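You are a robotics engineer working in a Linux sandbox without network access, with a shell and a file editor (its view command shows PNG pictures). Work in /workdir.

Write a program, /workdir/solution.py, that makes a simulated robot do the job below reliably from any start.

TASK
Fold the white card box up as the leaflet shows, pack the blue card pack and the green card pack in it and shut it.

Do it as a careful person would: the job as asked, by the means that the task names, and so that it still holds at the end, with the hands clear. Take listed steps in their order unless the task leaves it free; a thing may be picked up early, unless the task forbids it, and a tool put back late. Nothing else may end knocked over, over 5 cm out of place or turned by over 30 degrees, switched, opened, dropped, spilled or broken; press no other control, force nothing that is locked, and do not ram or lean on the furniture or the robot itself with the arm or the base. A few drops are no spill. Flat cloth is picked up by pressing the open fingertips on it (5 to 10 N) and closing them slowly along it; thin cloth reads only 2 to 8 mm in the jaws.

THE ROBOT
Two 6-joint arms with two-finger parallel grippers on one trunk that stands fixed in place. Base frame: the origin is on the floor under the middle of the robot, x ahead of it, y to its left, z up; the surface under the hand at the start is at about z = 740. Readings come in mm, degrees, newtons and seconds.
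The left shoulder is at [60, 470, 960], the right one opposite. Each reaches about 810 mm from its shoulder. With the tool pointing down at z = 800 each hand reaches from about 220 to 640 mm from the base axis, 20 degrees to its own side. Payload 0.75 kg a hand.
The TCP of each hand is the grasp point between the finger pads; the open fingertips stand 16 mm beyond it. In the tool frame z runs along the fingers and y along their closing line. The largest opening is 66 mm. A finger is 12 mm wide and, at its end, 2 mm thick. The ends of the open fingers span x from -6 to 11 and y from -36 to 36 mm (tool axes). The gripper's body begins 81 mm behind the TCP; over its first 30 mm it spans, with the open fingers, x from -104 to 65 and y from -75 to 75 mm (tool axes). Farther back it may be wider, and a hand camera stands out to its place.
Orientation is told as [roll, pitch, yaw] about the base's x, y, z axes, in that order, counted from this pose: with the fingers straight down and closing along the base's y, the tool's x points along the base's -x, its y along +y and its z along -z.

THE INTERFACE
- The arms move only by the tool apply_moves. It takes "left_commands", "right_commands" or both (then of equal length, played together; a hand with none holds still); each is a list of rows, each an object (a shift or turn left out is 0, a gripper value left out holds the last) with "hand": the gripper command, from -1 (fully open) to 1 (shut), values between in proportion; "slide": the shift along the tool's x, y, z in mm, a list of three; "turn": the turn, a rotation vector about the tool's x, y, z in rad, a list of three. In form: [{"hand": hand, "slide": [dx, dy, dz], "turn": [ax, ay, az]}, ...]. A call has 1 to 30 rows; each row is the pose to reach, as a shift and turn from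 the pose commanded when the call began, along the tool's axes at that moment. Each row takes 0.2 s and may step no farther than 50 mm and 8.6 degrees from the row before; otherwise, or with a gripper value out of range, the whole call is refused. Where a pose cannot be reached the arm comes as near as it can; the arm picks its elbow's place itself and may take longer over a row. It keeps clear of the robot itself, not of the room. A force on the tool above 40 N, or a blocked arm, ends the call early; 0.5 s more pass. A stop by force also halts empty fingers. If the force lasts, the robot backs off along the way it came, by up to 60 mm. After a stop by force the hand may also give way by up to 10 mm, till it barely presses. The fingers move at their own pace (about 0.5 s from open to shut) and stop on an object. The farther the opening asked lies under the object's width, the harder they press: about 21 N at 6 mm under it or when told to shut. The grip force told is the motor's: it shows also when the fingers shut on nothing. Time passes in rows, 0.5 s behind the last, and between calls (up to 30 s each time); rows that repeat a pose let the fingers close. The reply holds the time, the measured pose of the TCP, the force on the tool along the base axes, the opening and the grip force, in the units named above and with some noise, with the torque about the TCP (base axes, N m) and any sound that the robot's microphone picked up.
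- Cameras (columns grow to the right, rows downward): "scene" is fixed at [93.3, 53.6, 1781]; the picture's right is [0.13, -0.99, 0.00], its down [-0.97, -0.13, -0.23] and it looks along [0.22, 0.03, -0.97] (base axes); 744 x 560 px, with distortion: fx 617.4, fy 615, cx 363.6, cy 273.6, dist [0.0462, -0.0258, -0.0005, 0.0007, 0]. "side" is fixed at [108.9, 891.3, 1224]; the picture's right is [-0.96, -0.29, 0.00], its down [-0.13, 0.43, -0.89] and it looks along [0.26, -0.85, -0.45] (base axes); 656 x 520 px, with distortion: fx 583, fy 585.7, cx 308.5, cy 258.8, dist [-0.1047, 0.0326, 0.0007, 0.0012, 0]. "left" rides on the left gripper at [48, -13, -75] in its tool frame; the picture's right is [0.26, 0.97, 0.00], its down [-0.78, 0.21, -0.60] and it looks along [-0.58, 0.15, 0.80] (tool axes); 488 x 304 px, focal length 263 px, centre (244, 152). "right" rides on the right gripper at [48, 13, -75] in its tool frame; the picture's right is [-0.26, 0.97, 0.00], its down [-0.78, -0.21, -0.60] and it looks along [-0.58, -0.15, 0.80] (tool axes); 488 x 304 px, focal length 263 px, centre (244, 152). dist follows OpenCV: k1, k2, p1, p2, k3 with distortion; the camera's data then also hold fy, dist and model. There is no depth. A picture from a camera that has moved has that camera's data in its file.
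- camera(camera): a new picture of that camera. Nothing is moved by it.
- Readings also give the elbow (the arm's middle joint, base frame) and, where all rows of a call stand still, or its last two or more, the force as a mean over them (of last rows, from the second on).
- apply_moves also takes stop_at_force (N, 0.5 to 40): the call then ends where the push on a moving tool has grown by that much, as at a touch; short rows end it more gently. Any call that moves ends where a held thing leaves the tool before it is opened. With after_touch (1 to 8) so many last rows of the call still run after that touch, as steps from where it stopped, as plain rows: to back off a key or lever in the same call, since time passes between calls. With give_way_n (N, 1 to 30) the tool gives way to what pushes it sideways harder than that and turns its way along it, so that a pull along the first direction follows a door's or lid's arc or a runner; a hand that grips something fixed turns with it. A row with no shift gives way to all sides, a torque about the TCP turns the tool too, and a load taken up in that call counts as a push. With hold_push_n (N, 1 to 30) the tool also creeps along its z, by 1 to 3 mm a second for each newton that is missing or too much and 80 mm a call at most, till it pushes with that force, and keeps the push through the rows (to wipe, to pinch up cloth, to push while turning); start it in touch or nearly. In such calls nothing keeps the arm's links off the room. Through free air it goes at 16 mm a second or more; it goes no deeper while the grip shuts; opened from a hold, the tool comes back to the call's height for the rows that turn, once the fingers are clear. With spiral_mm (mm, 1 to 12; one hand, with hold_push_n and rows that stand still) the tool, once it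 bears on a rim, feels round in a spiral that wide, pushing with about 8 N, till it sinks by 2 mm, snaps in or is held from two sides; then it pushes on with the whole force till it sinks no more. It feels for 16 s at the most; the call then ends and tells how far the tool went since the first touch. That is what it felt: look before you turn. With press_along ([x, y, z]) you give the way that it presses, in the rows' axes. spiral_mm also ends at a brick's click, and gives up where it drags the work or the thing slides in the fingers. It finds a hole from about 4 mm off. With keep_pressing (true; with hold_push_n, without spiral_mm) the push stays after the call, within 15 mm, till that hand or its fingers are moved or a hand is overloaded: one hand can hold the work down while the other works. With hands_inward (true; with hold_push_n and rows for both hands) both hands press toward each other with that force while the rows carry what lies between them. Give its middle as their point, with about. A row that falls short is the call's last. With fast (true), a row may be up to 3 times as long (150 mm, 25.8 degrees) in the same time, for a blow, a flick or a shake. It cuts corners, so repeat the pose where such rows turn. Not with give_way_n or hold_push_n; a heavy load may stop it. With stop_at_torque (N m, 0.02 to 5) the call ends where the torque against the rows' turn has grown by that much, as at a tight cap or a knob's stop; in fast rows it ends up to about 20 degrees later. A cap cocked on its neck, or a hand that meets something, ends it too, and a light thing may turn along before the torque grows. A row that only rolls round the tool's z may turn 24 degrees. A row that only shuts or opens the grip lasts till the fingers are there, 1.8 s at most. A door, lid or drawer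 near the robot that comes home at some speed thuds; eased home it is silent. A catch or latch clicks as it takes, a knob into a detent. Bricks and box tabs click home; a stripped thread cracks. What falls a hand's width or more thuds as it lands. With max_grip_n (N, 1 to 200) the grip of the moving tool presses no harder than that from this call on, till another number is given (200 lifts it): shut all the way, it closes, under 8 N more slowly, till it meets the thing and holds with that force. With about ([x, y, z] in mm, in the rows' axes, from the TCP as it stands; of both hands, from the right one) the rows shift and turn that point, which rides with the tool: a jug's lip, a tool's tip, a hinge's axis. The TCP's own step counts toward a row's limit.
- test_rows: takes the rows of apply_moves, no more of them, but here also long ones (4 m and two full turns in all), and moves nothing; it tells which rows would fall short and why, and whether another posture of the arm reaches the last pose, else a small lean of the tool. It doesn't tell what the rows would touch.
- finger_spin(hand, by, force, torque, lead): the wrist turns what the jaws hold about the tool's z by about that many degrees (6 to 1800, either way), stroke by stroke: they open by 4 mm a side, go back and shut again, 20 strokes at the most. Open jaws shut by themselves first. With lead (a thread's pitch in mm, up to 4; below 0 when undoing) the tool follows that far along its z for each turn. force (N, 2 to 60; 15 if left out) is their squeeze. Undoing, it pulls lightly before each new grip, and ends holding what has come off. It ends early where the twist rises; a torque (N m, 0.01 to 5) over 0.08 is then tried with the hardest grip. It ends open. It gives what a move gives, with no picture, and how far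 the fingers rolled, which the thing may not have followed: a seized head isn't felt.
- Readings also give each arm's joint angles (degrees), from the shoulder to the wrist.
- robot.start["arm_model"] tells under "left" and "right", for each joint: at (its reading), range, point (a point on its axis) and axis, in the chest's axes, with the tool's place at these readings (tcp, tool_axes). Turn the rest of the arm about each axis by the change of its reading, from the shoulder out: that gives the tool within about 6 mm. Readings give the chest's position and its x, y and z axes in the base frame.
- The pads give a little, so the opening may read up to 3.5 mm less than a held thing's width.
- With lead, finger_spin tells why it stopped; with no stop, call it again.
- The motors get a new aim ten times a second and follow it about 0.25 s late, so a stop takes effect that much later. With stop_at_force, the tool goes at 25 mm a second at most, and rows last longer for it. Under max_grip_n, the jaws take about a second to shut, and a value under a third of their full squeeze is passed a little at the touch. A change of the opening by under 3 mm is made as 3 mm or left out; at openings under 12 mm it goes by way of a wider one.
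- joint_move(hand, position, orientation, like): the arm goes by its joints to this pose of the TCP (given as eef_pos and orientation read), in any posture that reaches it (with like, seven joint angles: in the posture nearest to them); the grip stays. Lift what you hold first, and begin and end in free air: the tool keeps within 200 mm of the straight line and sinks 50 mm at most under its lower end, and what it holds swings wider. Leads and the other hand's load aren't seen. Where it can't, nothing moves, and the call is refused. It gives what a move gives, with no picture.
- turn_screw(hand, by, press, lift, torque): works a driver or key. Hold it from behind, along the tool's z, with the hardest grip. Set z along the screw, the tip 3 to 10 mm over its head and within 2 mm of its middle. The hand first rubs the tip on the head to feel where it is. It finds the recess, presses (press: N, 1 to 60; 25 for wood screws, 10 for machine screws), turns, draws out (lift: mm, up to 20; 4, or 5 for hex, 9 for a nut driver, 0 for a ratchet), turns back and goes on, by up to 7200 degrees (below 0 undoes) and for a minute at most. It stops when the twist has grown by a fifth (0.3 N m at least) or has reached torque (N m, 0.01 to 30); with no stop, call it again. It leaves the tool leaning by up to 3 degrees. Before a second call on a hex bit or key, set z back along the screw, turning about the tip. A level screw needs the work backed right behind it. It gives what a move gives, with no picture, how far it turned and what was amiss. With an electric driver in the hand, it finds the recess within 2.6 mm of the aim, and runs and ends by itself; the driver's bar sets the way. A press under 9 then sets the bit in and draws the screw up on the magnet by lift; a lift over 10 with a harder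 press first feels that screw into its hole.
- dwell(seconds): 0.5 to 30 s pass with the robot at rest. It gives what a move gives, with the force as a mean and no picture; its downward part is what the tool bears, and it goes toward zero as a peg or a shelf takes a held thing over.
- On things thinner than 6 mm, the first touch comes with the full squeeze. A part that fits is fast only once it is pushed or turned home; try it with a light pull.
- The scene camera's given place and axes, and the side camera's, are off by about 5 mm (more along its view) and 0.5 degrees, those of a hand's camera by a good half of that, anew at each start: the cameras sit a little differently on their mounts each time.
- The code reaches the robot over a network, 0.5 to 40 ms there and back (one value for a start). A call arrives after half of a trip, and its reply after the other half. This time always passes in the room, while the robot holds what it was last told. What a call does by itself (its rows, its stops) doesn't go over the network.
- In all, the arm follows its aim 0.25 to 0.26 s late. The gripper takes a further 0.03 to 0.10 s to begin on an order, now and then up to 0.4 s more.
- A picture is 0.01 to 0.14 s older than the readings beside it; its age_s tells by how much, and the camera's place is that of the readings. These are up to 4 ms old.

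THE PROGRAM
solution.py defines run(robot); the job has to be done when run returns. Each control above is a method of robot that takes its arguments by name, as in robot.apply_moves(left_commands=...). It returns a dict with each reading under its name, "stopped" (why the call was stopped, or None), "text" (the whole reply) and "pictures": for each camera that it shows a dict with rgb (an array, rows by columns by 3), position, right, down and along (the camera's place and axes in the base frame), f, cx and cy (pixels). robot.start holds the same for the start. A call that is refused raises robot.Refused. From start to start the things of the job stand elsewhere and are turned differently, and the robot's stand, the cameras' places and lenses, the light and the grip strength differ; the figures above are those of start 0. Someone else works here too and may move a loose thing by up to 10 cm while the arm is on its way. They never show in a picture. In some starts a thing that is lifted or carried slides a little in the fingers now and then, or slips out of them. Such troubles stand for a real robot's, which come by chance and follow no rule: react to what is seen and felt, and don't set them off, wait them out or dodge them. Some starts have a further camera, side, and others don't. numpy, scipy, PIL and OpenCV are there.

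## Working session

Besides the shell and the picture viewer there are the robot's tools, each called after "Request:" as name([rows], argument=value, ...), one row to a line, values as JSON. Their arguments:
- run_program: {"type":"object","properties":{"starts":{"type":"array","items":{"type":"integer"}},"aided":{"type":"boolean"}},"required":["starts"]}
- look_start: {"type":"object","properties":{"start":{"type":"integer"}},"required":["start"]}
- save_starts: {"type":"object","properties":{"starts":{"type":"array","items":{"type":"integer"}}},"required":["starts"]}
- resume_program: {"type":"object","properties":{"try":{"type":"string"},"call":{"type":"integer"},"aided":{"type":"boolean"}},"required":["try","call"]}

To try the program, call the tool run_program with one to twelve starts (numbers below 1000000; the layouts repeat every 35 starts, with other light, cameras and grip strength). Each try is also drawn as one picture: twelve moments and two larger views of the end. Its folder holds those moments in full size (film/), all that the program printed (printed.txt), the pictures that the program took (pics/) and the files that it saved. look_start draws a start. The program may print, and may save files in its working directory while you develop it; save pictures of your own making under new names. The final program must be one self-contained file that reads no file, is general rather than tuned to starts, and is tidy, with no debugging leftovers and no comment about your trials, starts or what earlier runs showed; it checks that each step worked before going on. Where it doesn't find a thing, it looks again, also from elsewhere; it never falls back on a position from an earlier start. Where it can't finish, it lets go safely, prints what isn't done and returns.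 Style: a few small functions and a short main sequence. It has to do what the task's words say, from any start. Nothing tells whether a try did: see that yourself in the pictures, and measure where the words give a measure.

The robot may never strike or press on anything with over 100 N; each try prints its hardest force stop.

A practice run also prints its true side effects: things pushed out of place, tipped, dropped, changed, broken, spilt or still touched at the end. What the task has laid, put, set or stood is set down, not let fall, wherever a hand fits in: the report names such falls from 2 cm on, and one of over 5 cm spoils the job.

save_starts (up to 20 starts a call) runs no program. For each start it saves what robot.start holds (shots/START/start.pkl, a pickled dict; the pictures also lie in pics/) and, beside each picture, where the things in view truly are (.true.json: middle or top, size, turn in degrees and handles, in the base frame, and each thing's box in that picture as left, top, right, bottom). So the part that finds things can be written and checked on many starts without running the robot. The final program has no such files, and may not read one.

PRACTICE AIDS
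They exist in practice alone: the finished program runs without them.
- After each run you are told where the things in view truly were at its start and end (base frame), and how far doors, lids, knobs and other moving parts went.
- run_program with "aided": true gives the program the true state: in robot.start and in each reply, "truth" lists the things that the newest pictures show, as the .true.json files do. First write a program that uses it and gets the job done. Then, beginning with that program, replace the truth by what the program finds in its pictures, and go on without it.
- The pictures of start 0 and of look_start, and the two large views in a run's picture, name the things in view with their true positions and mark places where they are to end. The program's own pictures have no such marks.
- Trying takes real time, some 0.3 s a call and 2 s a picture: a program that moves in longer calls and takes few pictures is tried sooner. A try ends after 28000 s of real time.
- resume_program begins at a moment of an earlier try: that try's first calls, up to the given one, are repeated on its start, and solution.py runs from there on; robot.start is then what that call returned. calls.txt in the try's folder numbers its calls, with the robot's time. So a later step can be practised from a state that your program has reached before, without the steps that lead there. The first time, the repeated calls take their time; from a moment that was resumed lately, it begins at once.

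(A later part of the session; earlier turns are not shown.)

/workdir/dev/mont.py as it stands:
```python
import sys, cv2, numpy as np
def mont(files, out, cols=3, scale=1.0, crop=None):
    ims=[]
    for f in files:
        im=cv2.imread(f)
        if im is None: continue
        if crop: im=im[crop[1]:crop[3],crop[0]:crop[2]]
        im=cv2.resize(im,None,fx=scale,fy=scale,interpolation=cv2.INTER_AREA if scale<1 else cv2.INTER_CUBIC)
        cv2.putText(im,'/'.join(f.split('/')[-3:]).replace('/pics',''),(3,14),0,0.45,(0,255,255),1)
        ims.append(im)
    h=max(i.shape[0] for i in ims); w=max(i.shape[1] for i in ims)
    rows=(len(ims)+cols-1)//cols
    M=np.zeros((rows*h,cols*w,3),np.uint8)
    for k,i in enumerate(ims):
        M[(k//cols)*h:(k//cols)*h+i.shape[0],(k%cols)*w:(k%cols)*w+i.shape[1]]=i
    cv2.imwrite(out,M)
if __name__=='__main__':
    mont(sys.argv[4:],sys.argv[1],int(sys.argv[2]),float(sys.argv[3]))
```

View /workdir/tmp/m.png

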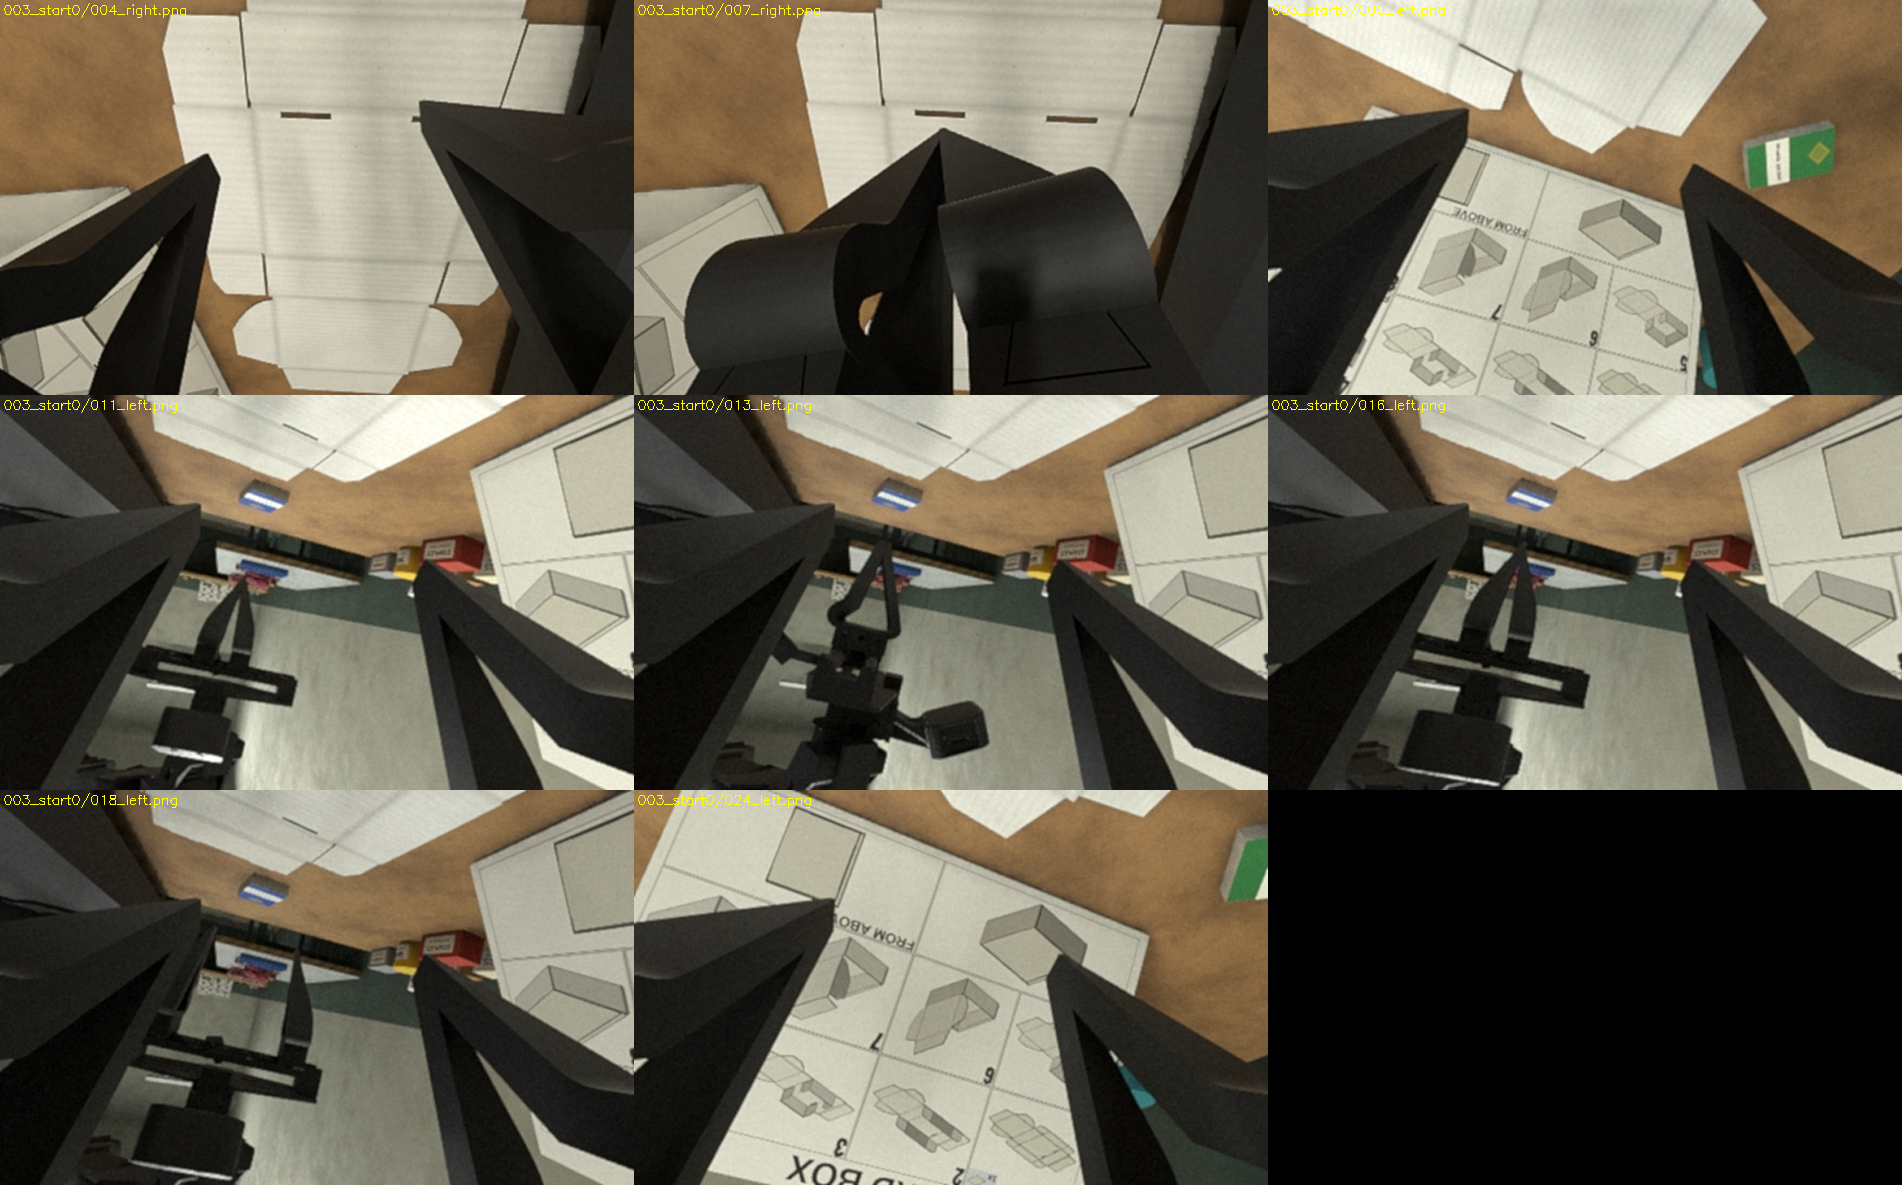

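```bash
cd /workdir; tail -1 runs/003_start0/printed.txt | cut -c1-700; cat > dev/lib0.py <<'E'
import numpy as np, cv2, time, pickle, os
from scipy.spatial.transform import Rotation as Rot
np.set_printoptions(suppress=True, precision=1, linewidth=200)
DOWN = np.diag([-1.0, 1.0, -1.0])
TIP = np.array([2.5, 0, 16.0])
def rpy(r=0, p=0, y=0):
    return Rot.from_euler('xyz', [r, p, y], degrees=True).as_matrix() @ DOWN
def rz(a): return Rot.from_euler('z', a, degrees=True).as_matrix()
def aim(az, tilt, spin=0):
    """fingers point toward azimuth az, tilted from straight down; spin 0: closing line level"""
    return Rot.from_euler('ZYZ', [az, -tilt, spin], degrees=True).as_matrix() @ DOWN
SH = {'white card box': 'box', 'wall top': 'top', 'front wall': 'F', 'inner wall': 'in', 'right front ear': 'eRF', 'left front ear': 'eLF', 'right back ear': 'eRB', 'left back ear': 'eLB',
      'lid': 'lid', 'right side': 'SR', 'left side': 'SL', 'back wall': 'B', 'right lid wing': 'wR', 'left lid wing': 'wL', 'lid flap': 'flap'}
ORDER = 'SR SL eRF eLF eRB eLB F top in B lid wR wL flap'.split()
class Arms:
    def __init__(s, robot):
        s.robot = robot; s.r = robot.start
        s.cmd = {h: s.pose(h) for h in ('left', 'right')}
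        if robot.start['t'] == 0:
            for h in s.cmd: s.cmd[h] = (s.cmd[h][0], rpy())
        s.T = {}; s.upd(s.r)
    def upd(s, r):
        s.seen = {}
        for t in r.get('truth', []):
            k = SH.get(t['name'].replace('white card box ', ''), t['name']); s.T[k] = t; s.seen[k] = t
    def pose(s, h):
        R = rpy(*s.r[h + '_orientation'])
        return np.array(s.r[h + '_eef_pos'], float) + R @ TIP, R
    def frame(s):
        b = s.T['box']; s.c = np.array(b['centre'][:2] + [740.0]); s.yaw = b['yaw']; s.Rb = rz(s.yaw)
    def B(s, x, y, z, az, tilt, spin=0):
        return s.c + s.Rb @ np.array([x, y, z], float), s.Rb @ aim(az, tilt, spin)
    def cam(s, *names):
        seen = {}
        for n in names:
            r = s.robot.camera(camera=n); s.upd(r); seen.update(s.seen)
        s.seen = seen
        return r['pictures'][n]
    def log(s, tag='', hands=('left', 'right')):
        o = tag
        for h in hands:
            o += ' %s%s e%s F%s w%.0f' % (h[0].upper(), s.Rb.T @ (s.pose(h)[0] - s.c), s.Rb.T @ (s.pose(h)[0] - s.cmd[h][0]), s.Rb.T @ np.array(s.r[h + '_contact_force']), s.r[h + '_width'])
        b = s.T['box']
        o += ' | box%s %.0f t%.0f ' % (np.array(b['centre']), b['yaw'], b.get('tilt', 0)) + ' '.join('%s=%.0f' % (k, s.seen[k]['now']) for k in ORDER if k in s.seen and abs(s.seen[k]['now']) > 0.6)
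        print(o, s.r['stopped'] or '')
    def go(s, step=40, settle=0, grip={}, **kw):
        tg = {h: kw.pop(h) for h in ('left', 'right') if h in kw}
        tg = {h: (v if isinstance(v, list) else [v]) for h, v in tg.items()}
        m = max([len(v) for v in tg.values()] + [1])
        for h in grip: tg.setdefault(h, [s.cmd[h]] * m)
        path = {h: [] for h in tg}; cur = dict(s.cmd)
        for k in range(m):
            n = 1
            for h in tg:
                (p, R), (p0, R0) = tg[h][k], cur[h]
                n = max(n, np.linalg.norm(np.array(p) - p0) / step, np.degrees(Rot.from_matrix(R0.T @ R).magnitude()) / 8)
            n = int(np.ceil(n))
            for h in tg:
                (p, R), (p0, R0) = tg[h][k], cur[h]; p = np.array(p, float)
                w = Rot.from_matrix(R0.T @ R).as_rotvec()
                path[h] += [(p0 + (p - p0) * (i + 1) / n, R0 @ Rot.from_rotvec(w * (i + 1) / n).as_matrix()) for i in range(n)]
                cur[h] = (p, R)
        for h in tg: path[h] += [cur[h]] * settle
        N = len(path[h])
        for a in range(0, N, 30):
            for h in tg:
                p0, R0 = s.cmd[h]
                rows = [dict(slide=list(R0.T @ (p - R @ TIP - p0 + R0 @ TIP)), turn=list(Rot.from_matrix(R0.T @ R).as_rotvec())) for p, R in path[h][a:a + 30]]
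                if h in grip:
                    for r in rows: r['hand'] = grip[h]
                kw[h + '_commands'] = rows
                s.cmd[h] = path[h][a:a + 30][-1]
            s.r = s.robot.apply_moves(**kw); s.upd(s.r)
            extra = [l for l in s.r['text'].split('\n') if not l.startswith(('t:', 'left_', 'right_', 'chest')) and 'joints allow' not in l]
            if extra: print('   !!', extra)
            with open('cmds.pkl', 'ab') as f: pickle.dump(({k: v for k, v in s.r.items() if k != 'pictures'}, dict(s.cmd)), f)
        return s.r
E
cat dev/lib0.py > solution.py; cat >> solution.py <<'E'
def run(robot):
    A = Arms(robot); A.frame(); B = A.B
    A.go(left=B(0, -50, 60, -90, 30), right=B(0, -225, 60, 90, 50), grip={'left': 1, 'right': 1})
    A.cam('side'); A.log()
    for z in (20, 14, 10, 6, 3, 0, -3):
        A.go(left=B(0, -50, z, -90, 30), right=B(0, -225, z, 90, 50), step=15); A.log('z%d' % z)
    A.cam('left', 'right', 'side')
    for y in (-205, -195, -190, -185, -180, -170):
        A.go(right=B(0, y, -3, 90, 50), step=5); A.log('y%d' % y, ['right'])
    A.cam('right', 'side')
    for a in (10, 20, 40, 60, 80, 90):
        r = 100
        A.go(right=B(0, -74 - r * np.cos(np.radians(a)), r * np.sin(np.radians(a)), 90, 50), step=8); A.log('a%d' % a, ['right'])
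        A.cam('side'); A.log('', [])
    A.go(right=B(0, -250, 100, 90, 50), step=20); A.cam('side'); A.log('rel', [])
    for i in range(3):
        robot.dwell(seconds=5); A.cam('side'); A.log('wait', [])
E
```

```text
{'stopped': None, 'text': 'left hand would fall short: row 1 (row 1: the arm is stretched; short by 205.0 mm and 0.0 degrees; no clear posture reaches the last pose from here)', 'left hand would fall short': 'row 1 (row 1: the arm is stretched; short by 205.0 mm and 0.0 degrees; no clear posture reaches the last pose from here)', 'truth': [{'name': 'white card box', 'centre': [316.0, 9.0, 741.0], 'size': [173.0, 148.0, 3.0], 'yaw': -10.0, 'tilt': 0, 'foot_top_z': [740.0, 743.0]}, {'name': 'blue card pack', 'centre': [341.0, -277.0, 748.0], 'size': [85.0, 55.0, 17.0], 'yaw': 79.0, 'tilt': 0, 'foot_top_z': [740.0, 757.0]}, {'name': 'white card box inside', 'top': [316.0, 11.0, 743.0], 'size': 
```

Request:
run_program(starts=[10], aided=true)

```text
start 10: the program ran to its end; ended at 42 s after 40 calls; force stops 0; side effects: order box is still touched; picture: runs/004_start10/film.png
truly, at the start (base frame, mm): white card box middle [325.0, 65.0, 741.0], turned -7.0 degrees; blue card pack middle [506.0, -212.0, 748.0], turned 19.0 degrees; white card box inside top [325.0, 67.0, 743.0], turned -7.0 degrees; green card pack middle [441.0, 472.0, 748.0], turned 21.0 degrees; white card box right lid wing middle [454.0, 256.0, 741.0], turned to 0.0 degrees (shut 90.0, open 0.0); white card box lid flap middle [362.0, 358.0, 741.0], turned to 0.0 degrees (shut 90.0, open 0.0); white card box lid middle [350.0, 265.0, 741.0], turned to -0.0 degrees (shut 90.0, open 0.0); white card box right back ear middle [452.0, 151.0, 741.0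], turned to 0.0 degrees (shut 90.0, open 0.0); white card box front wall middle [312.0, -37.0, 741.0], turned to -0.0 degrees (shut 90.0, open 0.0); white card box wall top middle [308.0, -69.0, 741.0], turned to -0.0 degrees (shut 90.0, open 0.0); white card box inner wall middle [305.0, -101.0, 741.0], turned to -0.0 degrees (shut 90.0, open 0.0); white card box left front ear middle [198.0, -20.0, 741.0], turned to -0.0 degrees (shut 90.0, open 0.0); white card box back wall middle [338.0, 168.0, 741.0], turned to -0.0 degrees (shut 90.0, open 0.0); white card box left lid wing middle [248.0, 281.0, 741.0], turned to 0.0 degrees (shut 90.0, open 0.0); white card box left side middle [211.0, 80.0, 741.0], turned to -0.0 degrees (shut 90.0, open 0.0); white card box right front ear middle [427.0, -48.0, 741.0], turned to -0.0 degrees (shut 90.0, open 0.0)
truly, at the end (base frame, mm): white card box middle [332.0, 69.0, 741.0], turned -6.0 degrees; blue card pack middle [506.0, -212.0, 748.0], turned 19.0 degrees; white card box inside top [332.0, 71.0, 743.0], turned -6.0 degrees; green card pack middle [441.0, 472.0, 748.0], turned 21.0 degrees; white card box front wall middle [321.0, -34.0, 742.0], turned to 0.0 degrees (shut 90.0, open 0.0); white card box wall top middle [317.0, -66.0, 742.0], turned to -0.0 degrees (shut 90.0, open 0.0); white card box inner wall middle [314.0, -97.0, 742.0], turned to 0.0 degrees (shut 90.0, open 0.0); white card box left side middle [217.0, 82.0, 742.0], turned to 0.0 degrees (shut 90.0, open 0.0); white card box left front ear middle [206.0, -18.0, 742.0], turned to 0.0 degrees (shut 90.0, open 0.0); white card box right side middle [447.0, 57.0, 742.0], turned to 0.0 degrees (shut 90.0, open 0.0); white card box right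 front ear middle [436.0, -43.0, 742.0], turned to 0.0 degrees (shut 90.0, open 0.0); white card box back wall middle [343.0, 172.0, 741.0], turned to 0.0 degrees (shut 90.0, open 0.0); white card box left back ear middle [228.0, 181.0, 742.0], turned to 0.0 degrees (shut 90.0, open 0.0); white card box right back ear middle [458.0, 156.0, 742.0], turned to 0.0 degrees (shut 90.0, open 0.0); white card box lid middle [354.0, 269.0, 741.0], turned to -0.0 degrees (shut 90.0, open 0.0); white card box left lid wing middle [251.0, 284.0, 742.0], turned to 0.0 degrees (shut 90.0, open 0.0)
truly, parts that move: white card box right lid wing turns from 90 (shut) to 0 (open) degrees: 0 at the start, 0 to 0 on the way, 0 at the end; white card box lid flap turns from 90 (shut) to 0 (open) degrees: 0 at the start, 0 to 0 on the way, 0 at the end; white card box lid turns from 90 (shut) to 0 (open) degrees: -0 at the start, -0 to -0 on the way, -0 at the end; white card box right back ear turns from 90 (shut) to 0 (open) degrees: 0 at the start, 0 to 0 on the way, 0 at the end; white card box front wall turns from 90 (shut) to 0 (open) degrees: -0 at the start, -0 to -0 on the way, 0 at the end; white card box wall top turns from 90 (shut) to 0 (open) degrees: -0 at the start, -0 to -0 on the way, -0 at the end; white card box inner wall turns from 90 (shut) to 0 (open) degrees: -0 at the start, -0 to -0 on the way, 0 at the end; white card box left front ear turns from 90 (shut) to 0 (open) degrees: -0 at the start, -0 to -0 on the way, 0 at the end
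9] w0 | box[325.  65. 741.] -7 t0  
z14 L[ -3.6 -47.2  15.3] e[-3.6  2.8  1.3] F[-1.   2.   1.4] w0 R[  -2.2 -227.6   18.9] e[-2.2 -2.6  4.9] F[-1.2 -0.8  2.1] w0 | box[325.  65. 741.] -7 t0  
z10 L[ -3.8 -47.   11.7] e[-3.8  3.   1.7] F[-1.9  1.5  1.1] w0 R[  -2.2 -227.7   15.9] e[-2.2 -2.7  5.9] F[-1.5 -1.1  2.5] w0 | box[325.  65. 741.] -7 t0  
z6 L[ -3.7 -46.9   7.2] e[-3.7  3.1  1.2] F[-1.2  1.9  1.8] w0 R[  -2.4 -227.8   11.3] e[-2.4 -2.8  5.3] F[-2.3 -0.8  2.6] w0 | box[325.  65. 741.] -7 t0  
z3 L[ -3.4 -47.7   6.9] e[-3.4  2.3  3.9] F[-3.1  4.1  6.7] w0 R[  -3.3 -228.     8.4] e[-3.3 -3.   5.4] F[-0.4 -1.4  1.5] w0 | box[326.  65. 741.] -7 t0  
z0 L[ -2.2 -48.8   7. ] e[-2.2  1.2  7. ] F[-5.   4.3 10.5] w0 R[  -2.9 -228.     5.4] e[-2.9 -3.   5.4] F[-0.9 -1.4  2.2] w0 | box[326.  64. 741.] -7 t0  
z-3 L[ -0.6 -50.7   6.9] e[-0.6 -0.7  9.9] F[-5.3  6.2 14.9] w0 R[  -2.5 -227.6    5.4] e[-2.5 -2.6  8.4] F[-3.5 -6.9 10.8] w0 | box[327.  62. 741.] -7 t0  
y-205 R[   5.1 -216.4    5.3] e[  5.1 -11.4   8.3] F[-3.  -7.1  4.4] w0 | box[327.  62. 741.] -7 t0  
y-195 R[   8.4 -206.2    5. ] e[  8.4 -11.2   8. ] F[ -2.5 -16.3  16. ] w0 | box[327.  62. 741.] -7 t0  
y-190 R[   9.2 -200.6    4.9] e[  9.2 -10.6   7.9] F[-1.4 -7.8  8.2] w0 | box[327.  61. 741.] -7 t0  
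y-185 R[   9.2 -195.5    5.1] e[  9.2 -10.5   8.1] F[ -2.  -15.8  18.3] w0 | box[327.  61. 741.] -7 t0  
y-180 R[   9.2 -193.9    4.7] e[  9.2 -13.9   7.7] F[ -4.6 -21.5  20.9] w0 | box[328.  61. 741.] -7 t0  
y-170 R[  15.  -186.4    4.8] e[ 15.  -16.4   7.8] F[ -4.5 -23.6  22.3] w0 | box[331.  68. 741.] -6 t0  
a10 R[  -2.5 -174.7   15.2] e[-2.5 -2.2 -2.2] F[ 1.9  0.8 -3. ] w0 | box[332.  69. 741.] -6 t0  
 | box[332.  69. 741.] -6 t0  
a20 R[  -1.3 -171.2   31.5] e[-1.3 -3.3 -2.7] F[ 0.6  1.4 -2.6] w0 | box[332.  69. 741.] -6 t0  
 | box[332.  69. 741.] -6 t0  
a40 R[  -2.6 -157.7   59. ] e[-2.6 -7.1 -5.2] F[-0.4 -0.3 -2.9] w0 | box[332.  69. 741.] -6 t0  
 | box[332.  69. 741.] -6 t0  
a60 R[  -3.  -131.    79.7] e[-3.  -7.  -6.9] F[-0.3 -0.  -3.1] w0 | box[332.  69. 741.] -6 t0  
 | box[332.  69. 741.] -6 t0  
a80 R[ -1.5 -96.1 101.7] e[-1.5 -4.8  3.2] F[-1.1 -3.   1.3] w0 | box[332.  69. 741.] -6 t0  
 | box[332.  69. 741.] -6 t0  
a90 R[ -2.  -79.4 102.1] e[-2.  -5.4  2.1] F[-1.6 -1.9  0.4] w0 | box[332.  69. 741.] -6 t0  
 | box[332.  69. 741.] -6 t0  
rel | box[332.  69. 741.] -6 t0  
wait | box[332.  69. 741.] -6 t0  
wait | box[332.  69. 741.] -6 t0  
wait | box[332.  69. 741.] -6 t0
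```

```bash
cd /workdir; ls runs/004_start10/pics/*.png | tr '\n' ' '; python3 dev/mont.py tmp/m.png 3 1.0 runs/004_start10/pics/01*.png runs/004_start10/pics/020*.png
```

```text
runs/004_start10/pics/000_left.png runs/004_start10/pics/000_right.png runs/004_start10/pics/000_scene.png runs/004_start10/pics/000_side.png runs/004_start10/pics/002_side.png runs/004_start10/pics/011_left.png runs/004_start10/pics/012_right.png runs/004_start10/pics/013_side.png runs/004_start10/pics/021_right.png runs/004_start10/pics/022_side.png runs/004_start10/pics/025_side.png runs/004_start10/pics/027_side.png runs/004_start10/pics/029_side.png runs/004_start10/pics/031_side.png runs/004_start10/pics/034_side.png runs/004_start10/pics/036_side.png runs/004_start10/pics/038_side.png runs/004_start10/pics/041_side.png runs/004_start10/pics/044_side.png runs/004_start10/pics/047_side.png [ WARN:0@0.044] global loadsave.cpp:275 findDecoder imread_('runs/004_start10/pics/020*.png'): can't open/read file: check file path/integrity
```

View /workdir/tmp/m.png

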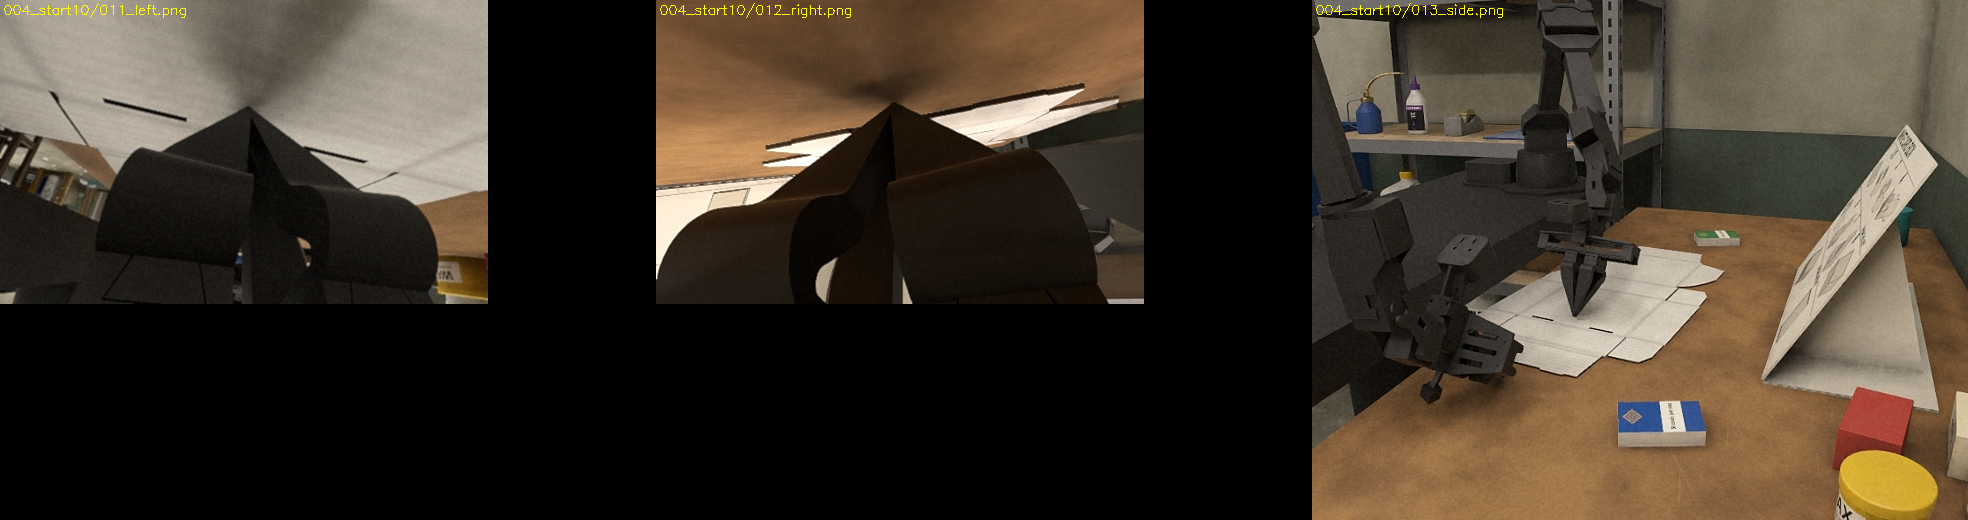

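```bash
cd /workdir; cat >> dev/lib0.py <<'E'
    def at(s, h, pt):
        p, R = s.pose(h)
        return s.Rb.T @ (p + R @ np.array(pt, float) - s.c)
    def P(s, pt, x, y, z, az, tilt, spin=0):
        p, R = s.B(x, y, z, az, tilt, spin)
        return p - R @ np.array(pt, float), R
    def nudge(s, h, d, **kw):
        p, R = s.cmd[h]
        return s.go(**{h: (p + s.Rb @ np.array(d, float), R)}, **kw)
    def fix(s, h, tgt, n=2):
        s.go(**{h: tgt})
        for i in range(n):
            e = tgt[0] - s.pose(h)[0]
            if np.linalg.norm(e) < 1.2: break
            s.go(**{h: (s.cmd[h][0] + e, tgt[1])})
    def touch(s, h, f=6):
        for i in range(20):
            z = s.pose(h)[0][2]
            s.nudge(h, [0, 0, -3])
            if i and z - s.pose(h)[0][2] < 1.2 and s.r[h + '_contact_force'][2] > f: break
E
cat dev/lib0.py > solution.py; cat >> solution.py <<'E'
def run(robot):
    A = Arms(robot); A.frame(); B = A.B
    lo = (0, 33, 0)
    print(aim(90, 30, 90) @ lo)
    if (aim(90, 30, 90) @ lo)[2] > 0: lo = (0, -33, 0)
    lo = (0, -lo[1], 0)
    A.go(left=B(0, 30, 60, -90, 10), right=A.P(lo, 0, -210, 60, 90, 30, -90), grip={'left': 1, 'right': -1})
    A.fix('left', B(0, 30, 12, -90, 10)); A.touch('left', 15)
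    A.fix('right', A.P(lo, 0, -206, 10, 90, 30, -90)); A.touch('right', 4)
    A.cam('right', 'side'); A.log('down')
    A.nudge('right', [0, 0, 4])
    for i in range(7):
        A.nudge('right', [0, 4, 0]); A.log('push %s' % A.at('right', lo), ['right'])
    A.cam('right', 'side')
    for i in range(8):
        A.nudge('right', [0, 0.5, 4]); A.log('lift %s' % A.at('right', lo), ['right'])
    A.cam('right', 'side')
    for i in range(10):
        A.nudge('right', [0, 10, 1]); A.log('in %s' % A.at('right', lo), ['right'])
    A.cam('right', 'side')
    A.nudge('right', [0, -140, 0]); A.cam('scene', 'side'); A.log('rel', [])
    for i in range(2):
        robot.dwell(seconds=5); A.cam('side'); A.log('wait', [])
E
```

```text
(no output)
```

Request:
run_program(starts=[10], aided=true)

```text
start 10: the program ran to its end; ended at 46 s after 58 calls; force stops 0; side effects: order box is still touched; picture: runs/005_start10/film.png
truly, at the start (base frame, mm): white card box middle [325.0, 65.0, 741.0], turned -7.0 degrees; blue card pack middle [506.0, -212.0, 748.0], turned 19.0 degrees; white card box inside top [325.0, 67.0, 743.0], turned -7.0 degrees; green card pack middle [441.0, 472.0, 748.0], turned 21.0 degrees; white card box right lid wing middle [454.0, 256.0, 741.0], turned to 0.0 degrees (shut 90.0, open 0.0); white card box lid flap middle [362.0, 358.0, 741.0], turned to 0.0 degrees (shut 90.0, open 0.0); white card box lid middle [350.0, 265.0, 741.0], turned to -0.0 degrees (shut 90.0, open 0.0); white card box right back ear middle [452.0, 151.0, 741.0], turned to 0.0 degrees (shut 90.0, open 0.0); white card box front wall middle [312.0, -37.0, 741.0], turned to -0.0 degrees (shut 90.0, open 0.0); white card box wall top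 middle [308.0, -69.0, 741.0], turned to -0.0 degrees (shut 90.0, open 0.0); white card box inner wall middle [305.0, -101.0, 741.0], turned to -0.0 degrees (shut 90.0, open 0.0); white card box left front ear middle [198.0, -20.0, 741.0], turned to -0.0 degrees (shut 90.0, open 0.0); white card box back wall middle [338.0, 168.0, 741.0], turned to -0.0 degrees (shut 90.0, open 0.0); white card box left lid wing middle [248.0, 281.0, 741.0], turned to 0.0 degrees (shut 90.0, open 0.0); white card box left side middle [211.0, 80.0, 741.0], turned to -0.0 degrees (shut 90.0, open 0.0); white card box right front ear middle [427.0, -48.0, 741.0], turned to -0.0 degrees (shut 90.0, open 0.0)
truly, at the end (base frame, mm): white card box middle [344.0, 75.0, 741.0], turned -6.0 degrees; blue card pack middle [506.0, -212.0, 748.0], turned 19.0 degrees; white card box inside top [344.0, 77.0, 743.0], turned -6.0 degrees; green card pack middle [441.0, 472.0, 748.0], turned 21.0 degrees; white card box inner wall middle [327.0, -91.0, 742.0], turned to -0.1 degrees (shut 90.0, open 0.0); white card box back wall middle [355.0, 178.0, 742.0], turned to 0.0 degrees (shut 90.0, open 0.0); white card box wall top middle [330.0, -60.0, 742.0], turned to -0.1 degrees (shut 90.0, open 0.0); white card box left side middle [229.0, 87.0, 742.0], turned to 0.1 degrees (shut 90.0, open 0.0); white card box right side middle [459.0, 64.0, 742.0], turned to 0.0 degrees (shut 90.0, open 0.0); white card box front wall middle [334.0, -27.0, 742.0], turned to 0.1 degrees (shut 90.0, open 0.0); white card box left back ear middle [239.0, 187.0, 742.0], turned to 0.0 degrees (shut 90.0, open 0.0); white card box right back ear middle [469.0, 163.0, 742.0], turned to 0.0 degrees (shut 90.0,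 open 0.0); white card box left front ear middle [219.0, -12.0, 742.0], turned to 0.0 degrees (shut 90.0, open 0.0); white card box right front ear middle [449.0, -36.0, 742.0], turned to 0.0 degrees (shut 90.0, open 0.0); white card box lid middle [365.0, 276.0, 742.0], turned to -0.0 degrees (shut 90.0, open 0.0); white card box left lid wing middle [262.0, 290.0, 742.0], turned to 0.0 degrees (shut 90.0, open 0.0)
truly, parts that move: white card box right lid wing turns from 90 (shut) to 0 (open) degrees: 0 at the start, 0 to 0 on the way, 0 at the end; white card box lid flap turns from 90 (shut) to 0 (open) degrees: 0 at the start, 0 to 0 on the way, 0 at the end; white card box lid turns from 90 (shut) to 0 (open) degrees: -0 at the start, -0 to -0 on the way, -0 at the end; white card box right back ear turns from 90 (shut) to 0 (open) degrees: 0 at the start, 0 to 0 on the way, 0 at the end; white card box front wall turns from 90 (shut) to 0 (open) degrees: -0 at the start, -0 to 3.6 on the way, 0.1 at the end; white card box wall top turns from 90 (shut) to 0 (open) degrees: -0 at the start, -0.1 to 4.1 on the way, -0.1 at the end; white card box inner wall turns from 90 (shut) to 0 (open) degrees: -0 at the start, -0.1 to 3.8 on the way, -0.1 at the end; white card box left front ear turns from 90 (shut) to 0 (open) degrees: -0 at the start, -0 to -0 on the way, 0 at the end
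  65. 741.] -7 t0  
push [   5.4 -191.9   -0.1] R[   6.5 -163.    15.8] e[  7.4 -15.5   4.8] F[ -6.9 -22.3  18.2] w66 | box[331.  67. 741.] -6 t0  
lift [   5.5 -191.8   -0.1] R[   6.3 -162.9   15.7] e[  7.3 -15.9   0.6] F[ -3.  -14.4   6.9] w66 | box[331.  68. 741.] -6 t0  
lift [   5.4 -191.9   -0.1] R[   6.1 -162.9   15.5] e[  7.  -16.5  -3.5] F[ -1.9 -10.9   3.2] w66 | box[331.  68. 741.] -7 t0  
lift [   5.5 -192.2    0.2] R[   6.1 -163.    15.7] e[  7.  -17.1  -7.4] F[ 0.6 -7.  -1.6] w66 | box[331.  68. 741.] -7 t0  
lift [   4.4 -192.2    0.3] R[   5.  -163.    15.7] e[  5.9 -17.5 -11.4] F[ 2.1 -4.  -2.5] w66 | box[331.  68. 741.] -7 t0  
lift [   4.4 -192.2    3.9] R[   5.1 -162.9   19.1] e[  6.  -18.  -11.9] F[ 1.2 -6.9 -2.9] w66 | box[331.  67. 741.] -7 t0 F=2 
lift [   4.6 -192.1    7.6] R[   5.2 -162.8   22.8] e[  6.2 -18.4 -12.2] F[ 1.8 -6.4 -3.3] w66 | box[331.  67. 741.] -7 t0 F=2 top=2 in=1 
lift [   5.  -191.6   11.4] R[   5.7 -162.4   26.6] e[  6.6 -18.4 -12.4] F[ 1.5 -7.  -3.3] w66 | box[331.  67. 741.] -7 t0 F=3 top=3 in=2 
lift [   4.6 -191.1   15.3] R[   5.3 -161.8   30.5] e[  6.2 -18.4 -12.5] F[ 2.  -7.4 -2.8] w66 | box[331.  67. 741.] -7 t0 F=4 top=4 in=4 
in [  -5.2 -170.3   23.9] R[  -5.2 -141.3   39.7] e[-4.2 -7.9 -4.4] F[-0.8  0.5 -1. ] w66 | box[332.  69. 741.] -7 t0  
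in [  -1.9 -158.1   30.9] R[  -1.9 -129.3   47.1] e[-1.  -5.9  2. ] F[-0.9 -2.6  1.6] w66 | box[332.  69. 741.] -7 t0  
in [  -2.8 -148.7   32.2] R[  -2.8 -120.    48.4] e[-1.8 -6.5  2.3] F[-1.5 -3.2  1. ] w66 | box[332.  69. 741.] -7 t0  
in [  -2.3 -137.7   33.1] R[  -2.3 -108.9   49.3] e[-1.4 -5.5  2.2] F[-1.4 -3.   0.2] w66 | box[332.  69. 741.] -7 t0  
in [  -3.4 -128.    34.9] R[ -3.4 -99.2  51.1] e[-2.5 -5.7  3. ] F[-1.5 -2.7  1.5] w66 | box[332.  69. 741.] -7 t0  
in [  -2.5 -117.6   36.1] R[ -2.4 -88.8  52.3] e[-1.5 -5.3  3.2] F[-1.7 -3.2  1.4] w66 | box[332.  69. 741.] -7 t0  
in [  -1.8 -108.6   35.4] R[ -1.6 -79.8  51.5] e[-0.7 -6.4  1.5] F[-2.  -3.7  1. ] w66 | box[332.  69. 741.] -7 t0  
in [   3.  -107.    33.7] R[  3.1 -77.9  49.4] e[  4.  -14.5  -1.6] F[ -3.8 -17.1   4.2] w64 | box[332.  69. 741.] -7 t0  
in [  10.3 -102.4   32.8] R[ 10.1 -73.2  48.2] e[ 11.  -19.8  -3.8] F[ -4.7 -24.2   4.3] w62 | box[338.  72. 741.] -6 t0  
in [ 16.3 -97.   32.4] R[ 16.3 -67.8  47.7] e[ 17.2 -24.3  -5.3] F[ -3.8 -27.    4.1] w62 | box[344.  77. 741.] -6 t0  
rel | box[344.  76. 741.] -6 t0  
wait | box[344.  76. 741.] -6 t0  
wait | box[344.  75. 741.] -6 t0
```

```bash
cd /workdir; cat > dev/kin.py <<'E'
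import numpy as np, pickle
from scipy.spatial.transform import Rotation as Rot
class Kin:
    def __init__(s, m, chest=(0,0,960.)):
        s.idx=[i for i,a in enumerate(m['axis']) if np.any(a)]
        s.q0=np.radians(m['at'])[s.idx]; s.pts=np.array(m['point'])[s.idx]+chest; s.ax=np.array(m['axis'])[s.idx]
        s.ax/=np.linalg.norm(s.ax,axis=1)[:,None]
        s.lim=np.radians(m['range'])[s.idx]
        s.p0=np.array(m['tcp'])+chest; s.R0=Rot.from_matrix(np.array(m['tool_axes']).T).as_matrix()
    def fk(s,q,pt=(0,0,0)):
        R=np.eye(3); t=np.zeros(3); P=[];Z=[]
        Rs=Rot.from_rotvec(s.ax*(q-s.q0)[:,None]).as_matrix()
        for i in range(6):
            P.append(R@s.pts[i]+t); Z.append(R@s.ax[i])
            t=t+R@(s.pts[i]-Rs[i]@s.pts[i]); R=R@Rs[i]
        p=R@(s.p0+s.R0@pt)+t; P=np.array(P); Z=np.array(Z); s.P=P
        return p,R@s.R0,np.vstack([np.cross(Z,p-P).T,Z.T])
    def ik(s,p,R,q,pt=(0,0,0)):
        q=q.copy(); W=np.array([1,1,1,200,200,200.])
        for i in range(60):
            a,b,J=s.fk(q,pt)
            e=np.r_[p-a,Rot.from_matrix(R@b.T).as_rotvec()]*W
            if np.abs(e).max()<0.01: break
            J=J*W[:,None]; d=np.linalg.solve(J.T@J+4*np.eye(6),J.T@e)
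            q=np.clip(q+d*min(1,0.3/np.abs(d).max()),*s.lim.T)
        s.err=np.linalg.norm(e)
        return q
def load(f):
    L=[]
    with open(f,'rb') as h:
        while True:
            try: L.append(pickle.load(h))
            except EOFError: return L
E
cat > dev/ident.py <<'E'
import sys; sys.path.insert(0,'dev')
from kin import *; from lib0 import *
st=pickle.load(open('shots/10/start.pkl','rb'))
np.set_printoptions(precision=2)
for h in ('left','right'):
    K=Kin(st['arm_model'][h]); D=[];T=[];E=[]
    for f in sys.argv[1:]:
        for r,c in load(f+'/cmds.pkl'):
            q=np.radians(r[h+'_joint angles'])[K.idx]
            p,R,J=K.fk(q); E.append(p-r[h+'_eef_pos'])
            qc=K.ik(c[h][0],c[h][1],q,TIP)
            D.append(q-qc); T.append(J.T@np.r_[np.array(r[h+'_contact_force'])/1000,r[h+'_moment']])
    D=np.array(D);T=np.array(T)
    print(h,'fk err',np.mean(E,0),np.std(E,0))
    for j in range(6):
        a=np.polyfit(D[:,j],T[:,j],1); print(j,'kp %.1f off %.2f deg'%(a[0],np.degrees(-a[1]/a[0])),'res %.2f'%np.std(np.polyval(a,D[:,j])-T[:,j]),'range',np.degrees([D[:,j].min(),D[:,j].max()]))
for d,t in list(zip(D,T))[:22]: print(np.degrees(d),t)
E
python3 dev/ident.py runs/004_start10 runs/005_start10
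```

```text
left fk err [0.08 0.05 0.04] [0.18 0.24 0.27]
0 kp 76.9 off -0.19 deg res 0.29 range [-2.68  0.03]
1 kp 377.3 off -0.48 deg res 0.72 range [-1.66 -0.42]
2 kp 237.4 off 0.32 deg res 0.43 range [-0.05  0.59]
3 kp -3.8 off -0.41 deg res 0.20 range [-1.49 -0.06]
4 kp 76.0 off 0.41 deg res 0.25 range [0.66 1.82]
5 kp -0.2 off 6.21 deg res 0.03 range [0.27 1.72]
right fk err [ 0.02  0.03 -0.02] [0.3  0.24 0.28]
0 kp 59.2 off -0.03 deg res 0.40 range [-3.27  0.17]
1 kp 91.4 off -0.66 deg res 0.99 range [-2.23  0.75]
2 kp 124.8 off 0.03 deg res 0.93 range [-0.85  2.13]
3 kp 1.6 off 4.59 deg res 0.28 range [-4.69 -1.42]
4 kp 6.3 off -2.21 deg res 0.52 range [-1.5   1.38]
5 kp 2.9 off 2.61 deg res 0.05 range [-1.02  4.91]
[ 0.14 -1.6  -0.45 -2.55 -1.32  2.78] [-0.02 -0.2  -0.27  0.05  0.03  0.01]
[ 0.14 -1.67  0.59 -1.89 -1.35  2.18] [ 0.19 -0.71  0.23 -0.1   0.24 -0.01]
[ 0.14 -1.75  0.58 -1.69 -1.42  2.13] [ 0.27 -0.44  0.31 -0.16  0.18 -0.02]
[ 0.14 -1.96  0.69 -1.72 -1.5   2.19] [ 0.3  -0.5   0.42 -0.21  0.19 -0.05]
[ 0.14 -1.87  0.71 -1.63 -1.49  2.13] [ 0.6  -0.42  0.62 -0.28  0.27 -0.  ]
[ 0.14 -1.86  0.79 -1.67 -1.37  1.95] [-0.11 -0.23  0.36 -0.07 -0.01  0.01]
[ 0.04 -1.85  0.77 -1.7  -1.36  2.04] [ 0.03 -0.4   0.43 -0.12  0.08 -0.  ]
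[-0.06 -2.23  0.95 -1.82 -1.04  2.03] [-0.15 -2.33  1.53 -0.45  0.75 -0.01]
[-2.05 -2.16  1.55 -2.07 -0.39  1.72] [-0.52 -0.36  2.11 -0.35 -0.09 -0.03]
[-2.29 -1.97  1.32 -2.05 -0.37  1.6 ] [-2.43 -3.35  2.94 -0.32  0.21 -0.  ]
[-2.28 -1.95  1.18 -1.9  -0.39  1.63] [-1.11 -1.9   1.27 -0.13  0.32  0.02]
[-2.25 -1.92  1.14 -1.73 -0.31  1.47] [-2.55 -4.69  1.99 -0.08  0.79  0.04]
[-2.61 -2.11  1.72 -1.93 -0.33  1.19] [-2.71 -4.53  4.   -0.54  0.55 -0.04]
[-3.27 -2.11  1.62 -1.86 -0.54  0.93] [-3.25 -5.11  4.06 -0.52  0.5  -0.13]
[-0.06 -0.04 -0.03 -1.66 -0.53  1.61] [-0.54  0.84 -0.21  0.15 -0.38  0.  ]
[-0.22  0.01  0.07 -1.81 -0.49  1.77] [ 0.05  0.81 -0.04  0.04 -0.14  0.05]
[-0.45  0.01  0.47 -2.71 -0.31  2.51] [ 0.09  1.28  0.89 -0.15 -0.25  0.02]
[-0.34  0.17  0.59 -2.85 -0.07  2.74] [ 0.16  1.46  0.98 -0.14 -0.17  0.05]
[-0.22 -1.07  0.58 -3.1  -0.    2.97] [-0.01 -0.32  0.69 -0.09  0.21  0.03]
[-0.23 -0.99  0.74 -2.74  0.16  2.57] [ 0.45  0.06  0.74 -0.16  0.28 -0.02]
[-0.02 -0.6  -0.33 -2.34 -0.53  2.85] [-0.42  0.54 -0.49  0.18 -0.48  0.04]
[ 0.17 -0.69 -0.76 -3.13  1.35  2.91] [ 0.04 -0.17 -0.21  0.04  0.06 -0.  ]
```

```bash
cd /workdir; cat > dev/vis0.py <<'E'
import numpy as np, cv2, json, glob, pickle
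def project(pic, P):
    d=np.asarray(P,float)-pic['position']
    z=d@np.asarray(pic['along']); x=d@np.asarray(pic['right'])/z; y=d@np.asarray(pic['down'])/z
    k1,k2,p1,p2,k3=pic.get('dist',[0]*5)
    r=x*x+y*y; g=1+k1*r+k2*r*r+k3*r**3
    return np.stack([pic['cx']+pic['f']*(x*g+2*p1*x*y+p2*(r+2*x*x)),pic['cy']+pic.get('fy',pic['f'])*(y*g+p1*(r+2*y*y)+2*p2*x*y)],-1)
def truth(s):
    th={}
    for f in glob.glob(f'/workdir/shots/{s}/pics/*.true.json'):
        for t in json.load(open(f))['things']: th[t['name']]=t
    return th
def loadpic(f):
    p=json.load(open(f[:-4]+'.json')); p['rgb']=cv2.imread(f)[...,::-1].copy()
    for k in ('position','right','down','along'): p[k]=np.array(p[k])
    return p
E
python3 - <<'E'
import sys; sys.path.insert(0,'dev')
from vis0 import *; from lib0 import rz
S=2
ys,xs=np.meshgrid(np.arange(340,-220,-1/S),np.arange(165,-165,-1/S))
ims=[]
print({pickle.load(open(f'shots/{s}/start.pkl','rb'))['pictures'][k].get('model') for s in range(35) for k in ('scene','side','left')})
for s in [21]+list(range(35)):
    st=pickle.load(open(f'shots/{s}/start.pkl','rb')); b=truth(s)['white card box']
    P=np.stack([xs,ys,0*xs+1.5],-1)@rz(b['yaw']).T+b['centre']
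    uv=project(st['pictures']['scene'],P).astype(np.float32)
    im=cv2.remap(st['pictures']['scene']['rgb'],uv[...,0],uv[...,1],cv2.INTER_CUBIC).astype(np.float32)
    im/=np.percentile(im[230:430,300:800].reshape(-1,3),80,axis=0)
    if not ims: ref=im[...,2].copy()
    m=cv2.erode(cv2.morphologyEx((im[...,0]>0.5).astype(np.uint8),cv2.MORPH_CLOSE,np.ones((11,11))),np.ones((21,21)))
    W=np.eye(3,dtype=np.float32)
    try:
        for g in (41,9): cc,W=cv2.findTransformECC(ref,im[...,2].copy(),W,cv2.MOTION_HOMOGRAPHY,(3,40,1e-5),m,g)
    except Exception as e: continue
    if cc<0.95: continue
    im[m==0]=np.nan
    ims.append((im,W))
Wm=np.linalg.inv(np.mean([w for _,w in ims],0))
A=np.nanmedian([cv2.warpPerspective(im,W@Wm,im.shape[1::-1],flags=cv2.WARP_INVERSE_MAP|cv2.INTER_LINEAR) for im,W in ims],0)
print(len(ims)); np.save('tmp/avg.npy',A)
o=np.clip(np.nan_to_num(A)*210,0,255).astype(np.uint8)[...,::-1]
o=cv2.resize(o,None,fx=1.5,fy=1.5)
for y in range(-200,340,20): cv2.putText(o,str(y),(int((340-y)*3)-10,12),0,0.4,(0,255,255)); cv2.line(o,(int((340-y)*3),15),(int((340-y)*3),25),(0,255,255))
for x in range(-160,161,20): cv2.putText(o,str(x),(0,int((165-x)*3)+4),0,0.4,(0,255,255))
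cv2.imwrite('tmp/m.png',o)
c=max(cv2.findContours((np.nan_to_num(A[...,2])>0.65).astype(np.uint8),cv2.RETR_EXTERNAL,cv2.CHAIN_APPROX_NONE)[0],key=len)
print([(165-v/S,340-u/S) for u,v in cv2.approxPolyDP(c,1.6,True)[:,0].tolist()])
E
```

```text
{None, 'radial'}
16
[(63.0, 320.5), (-23.0, 319.5), (-25.5, 318.5), (-35.0, 319.5), (-36.5, 318.5), (-57.5, 318.0), (-57.5, 315.5), (-61.5, 313.0), (-63.0, 304.5), (-68.0, 301.5), (-74.0, 282.0), (-76.0, 271.0), (-79.0, 268.5), (-82.0, 269.0), (-82.5, 262.5), (-131.0, 242.5), (-131.5, 193.5), (-126.5, 185.0), (-122.0, 174.5), (-111.0, 157.5), (-102.0, 147.5), (-98.0, 146.0), (-96.0, 143.5), (-91.5, 141.0), (-83.5, 139.5), (-82.5, 135.0), (-84.0, 133.0), (-86.5, 132.5), (-86.5, 75.0), (-88.5, 71.5), (-90.0, 71.5), (-91.5, 73.5), (-90.5, 130.5), (-132.0, 130.5), (-142.0, 111.5), (-142.5, 72.5), (-144.5, 68.5), (-145.0, -69.0), (-143.0, -72.0), (-143.5, -108.5), (-133.0, -129.0), (-91.5, -129.0), (-90.5, -127.5), (-91.0, -71.0), (-90.0, -70.0), (-88.0, -71.0), (-87.5, -74.5), (-89.0, -78.5), (-89.0, -129.5), (-84.5, -133.0), (-82.5, -188.5), (-81.0, -193.5), (-67.0, -193.5), (-63.0, -196.5), (-34.5, -196.5), (-31.0, -193.5), (25.5, -193.0), (28.5, -193.5), (32.0, -196.5), (61.5, -196.0), (65.0, -193.0), (77.5, -193.5), (80.0, -190.0), (82.0, -133.0), (87.5, -128.5), (91.0, -129.5), (130.5, -129.0), (132.5, -127.5), (141.0, -109.5), (141.0, -72.5), (143.5, -65.5), (143.5, 68.5), (141.0, 74.5), (141.5, 111.0), (131.0, 131.5), (89.5, 131.5), (89.0, 73.5), (87.5, 72.0), (85.0, 75.0), (85.5, 131.0), (84.0, 133.5), (81.0, 135.0), (82.0, 140.0), (90.0, 141.5), (97.0, 145.5), (109.5, 157.5), (121.0, 174.5), (130.0, 192.5), (131.0, 205.0), (130.5, 244.5), (82.0, 264.0), (81.0, 270.5), (76.5, 271.5), (75.0, 273.5), (64.5, 319.5)]<stdin>:23: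 RuntimeWarning: All-NaN slice encountered
```

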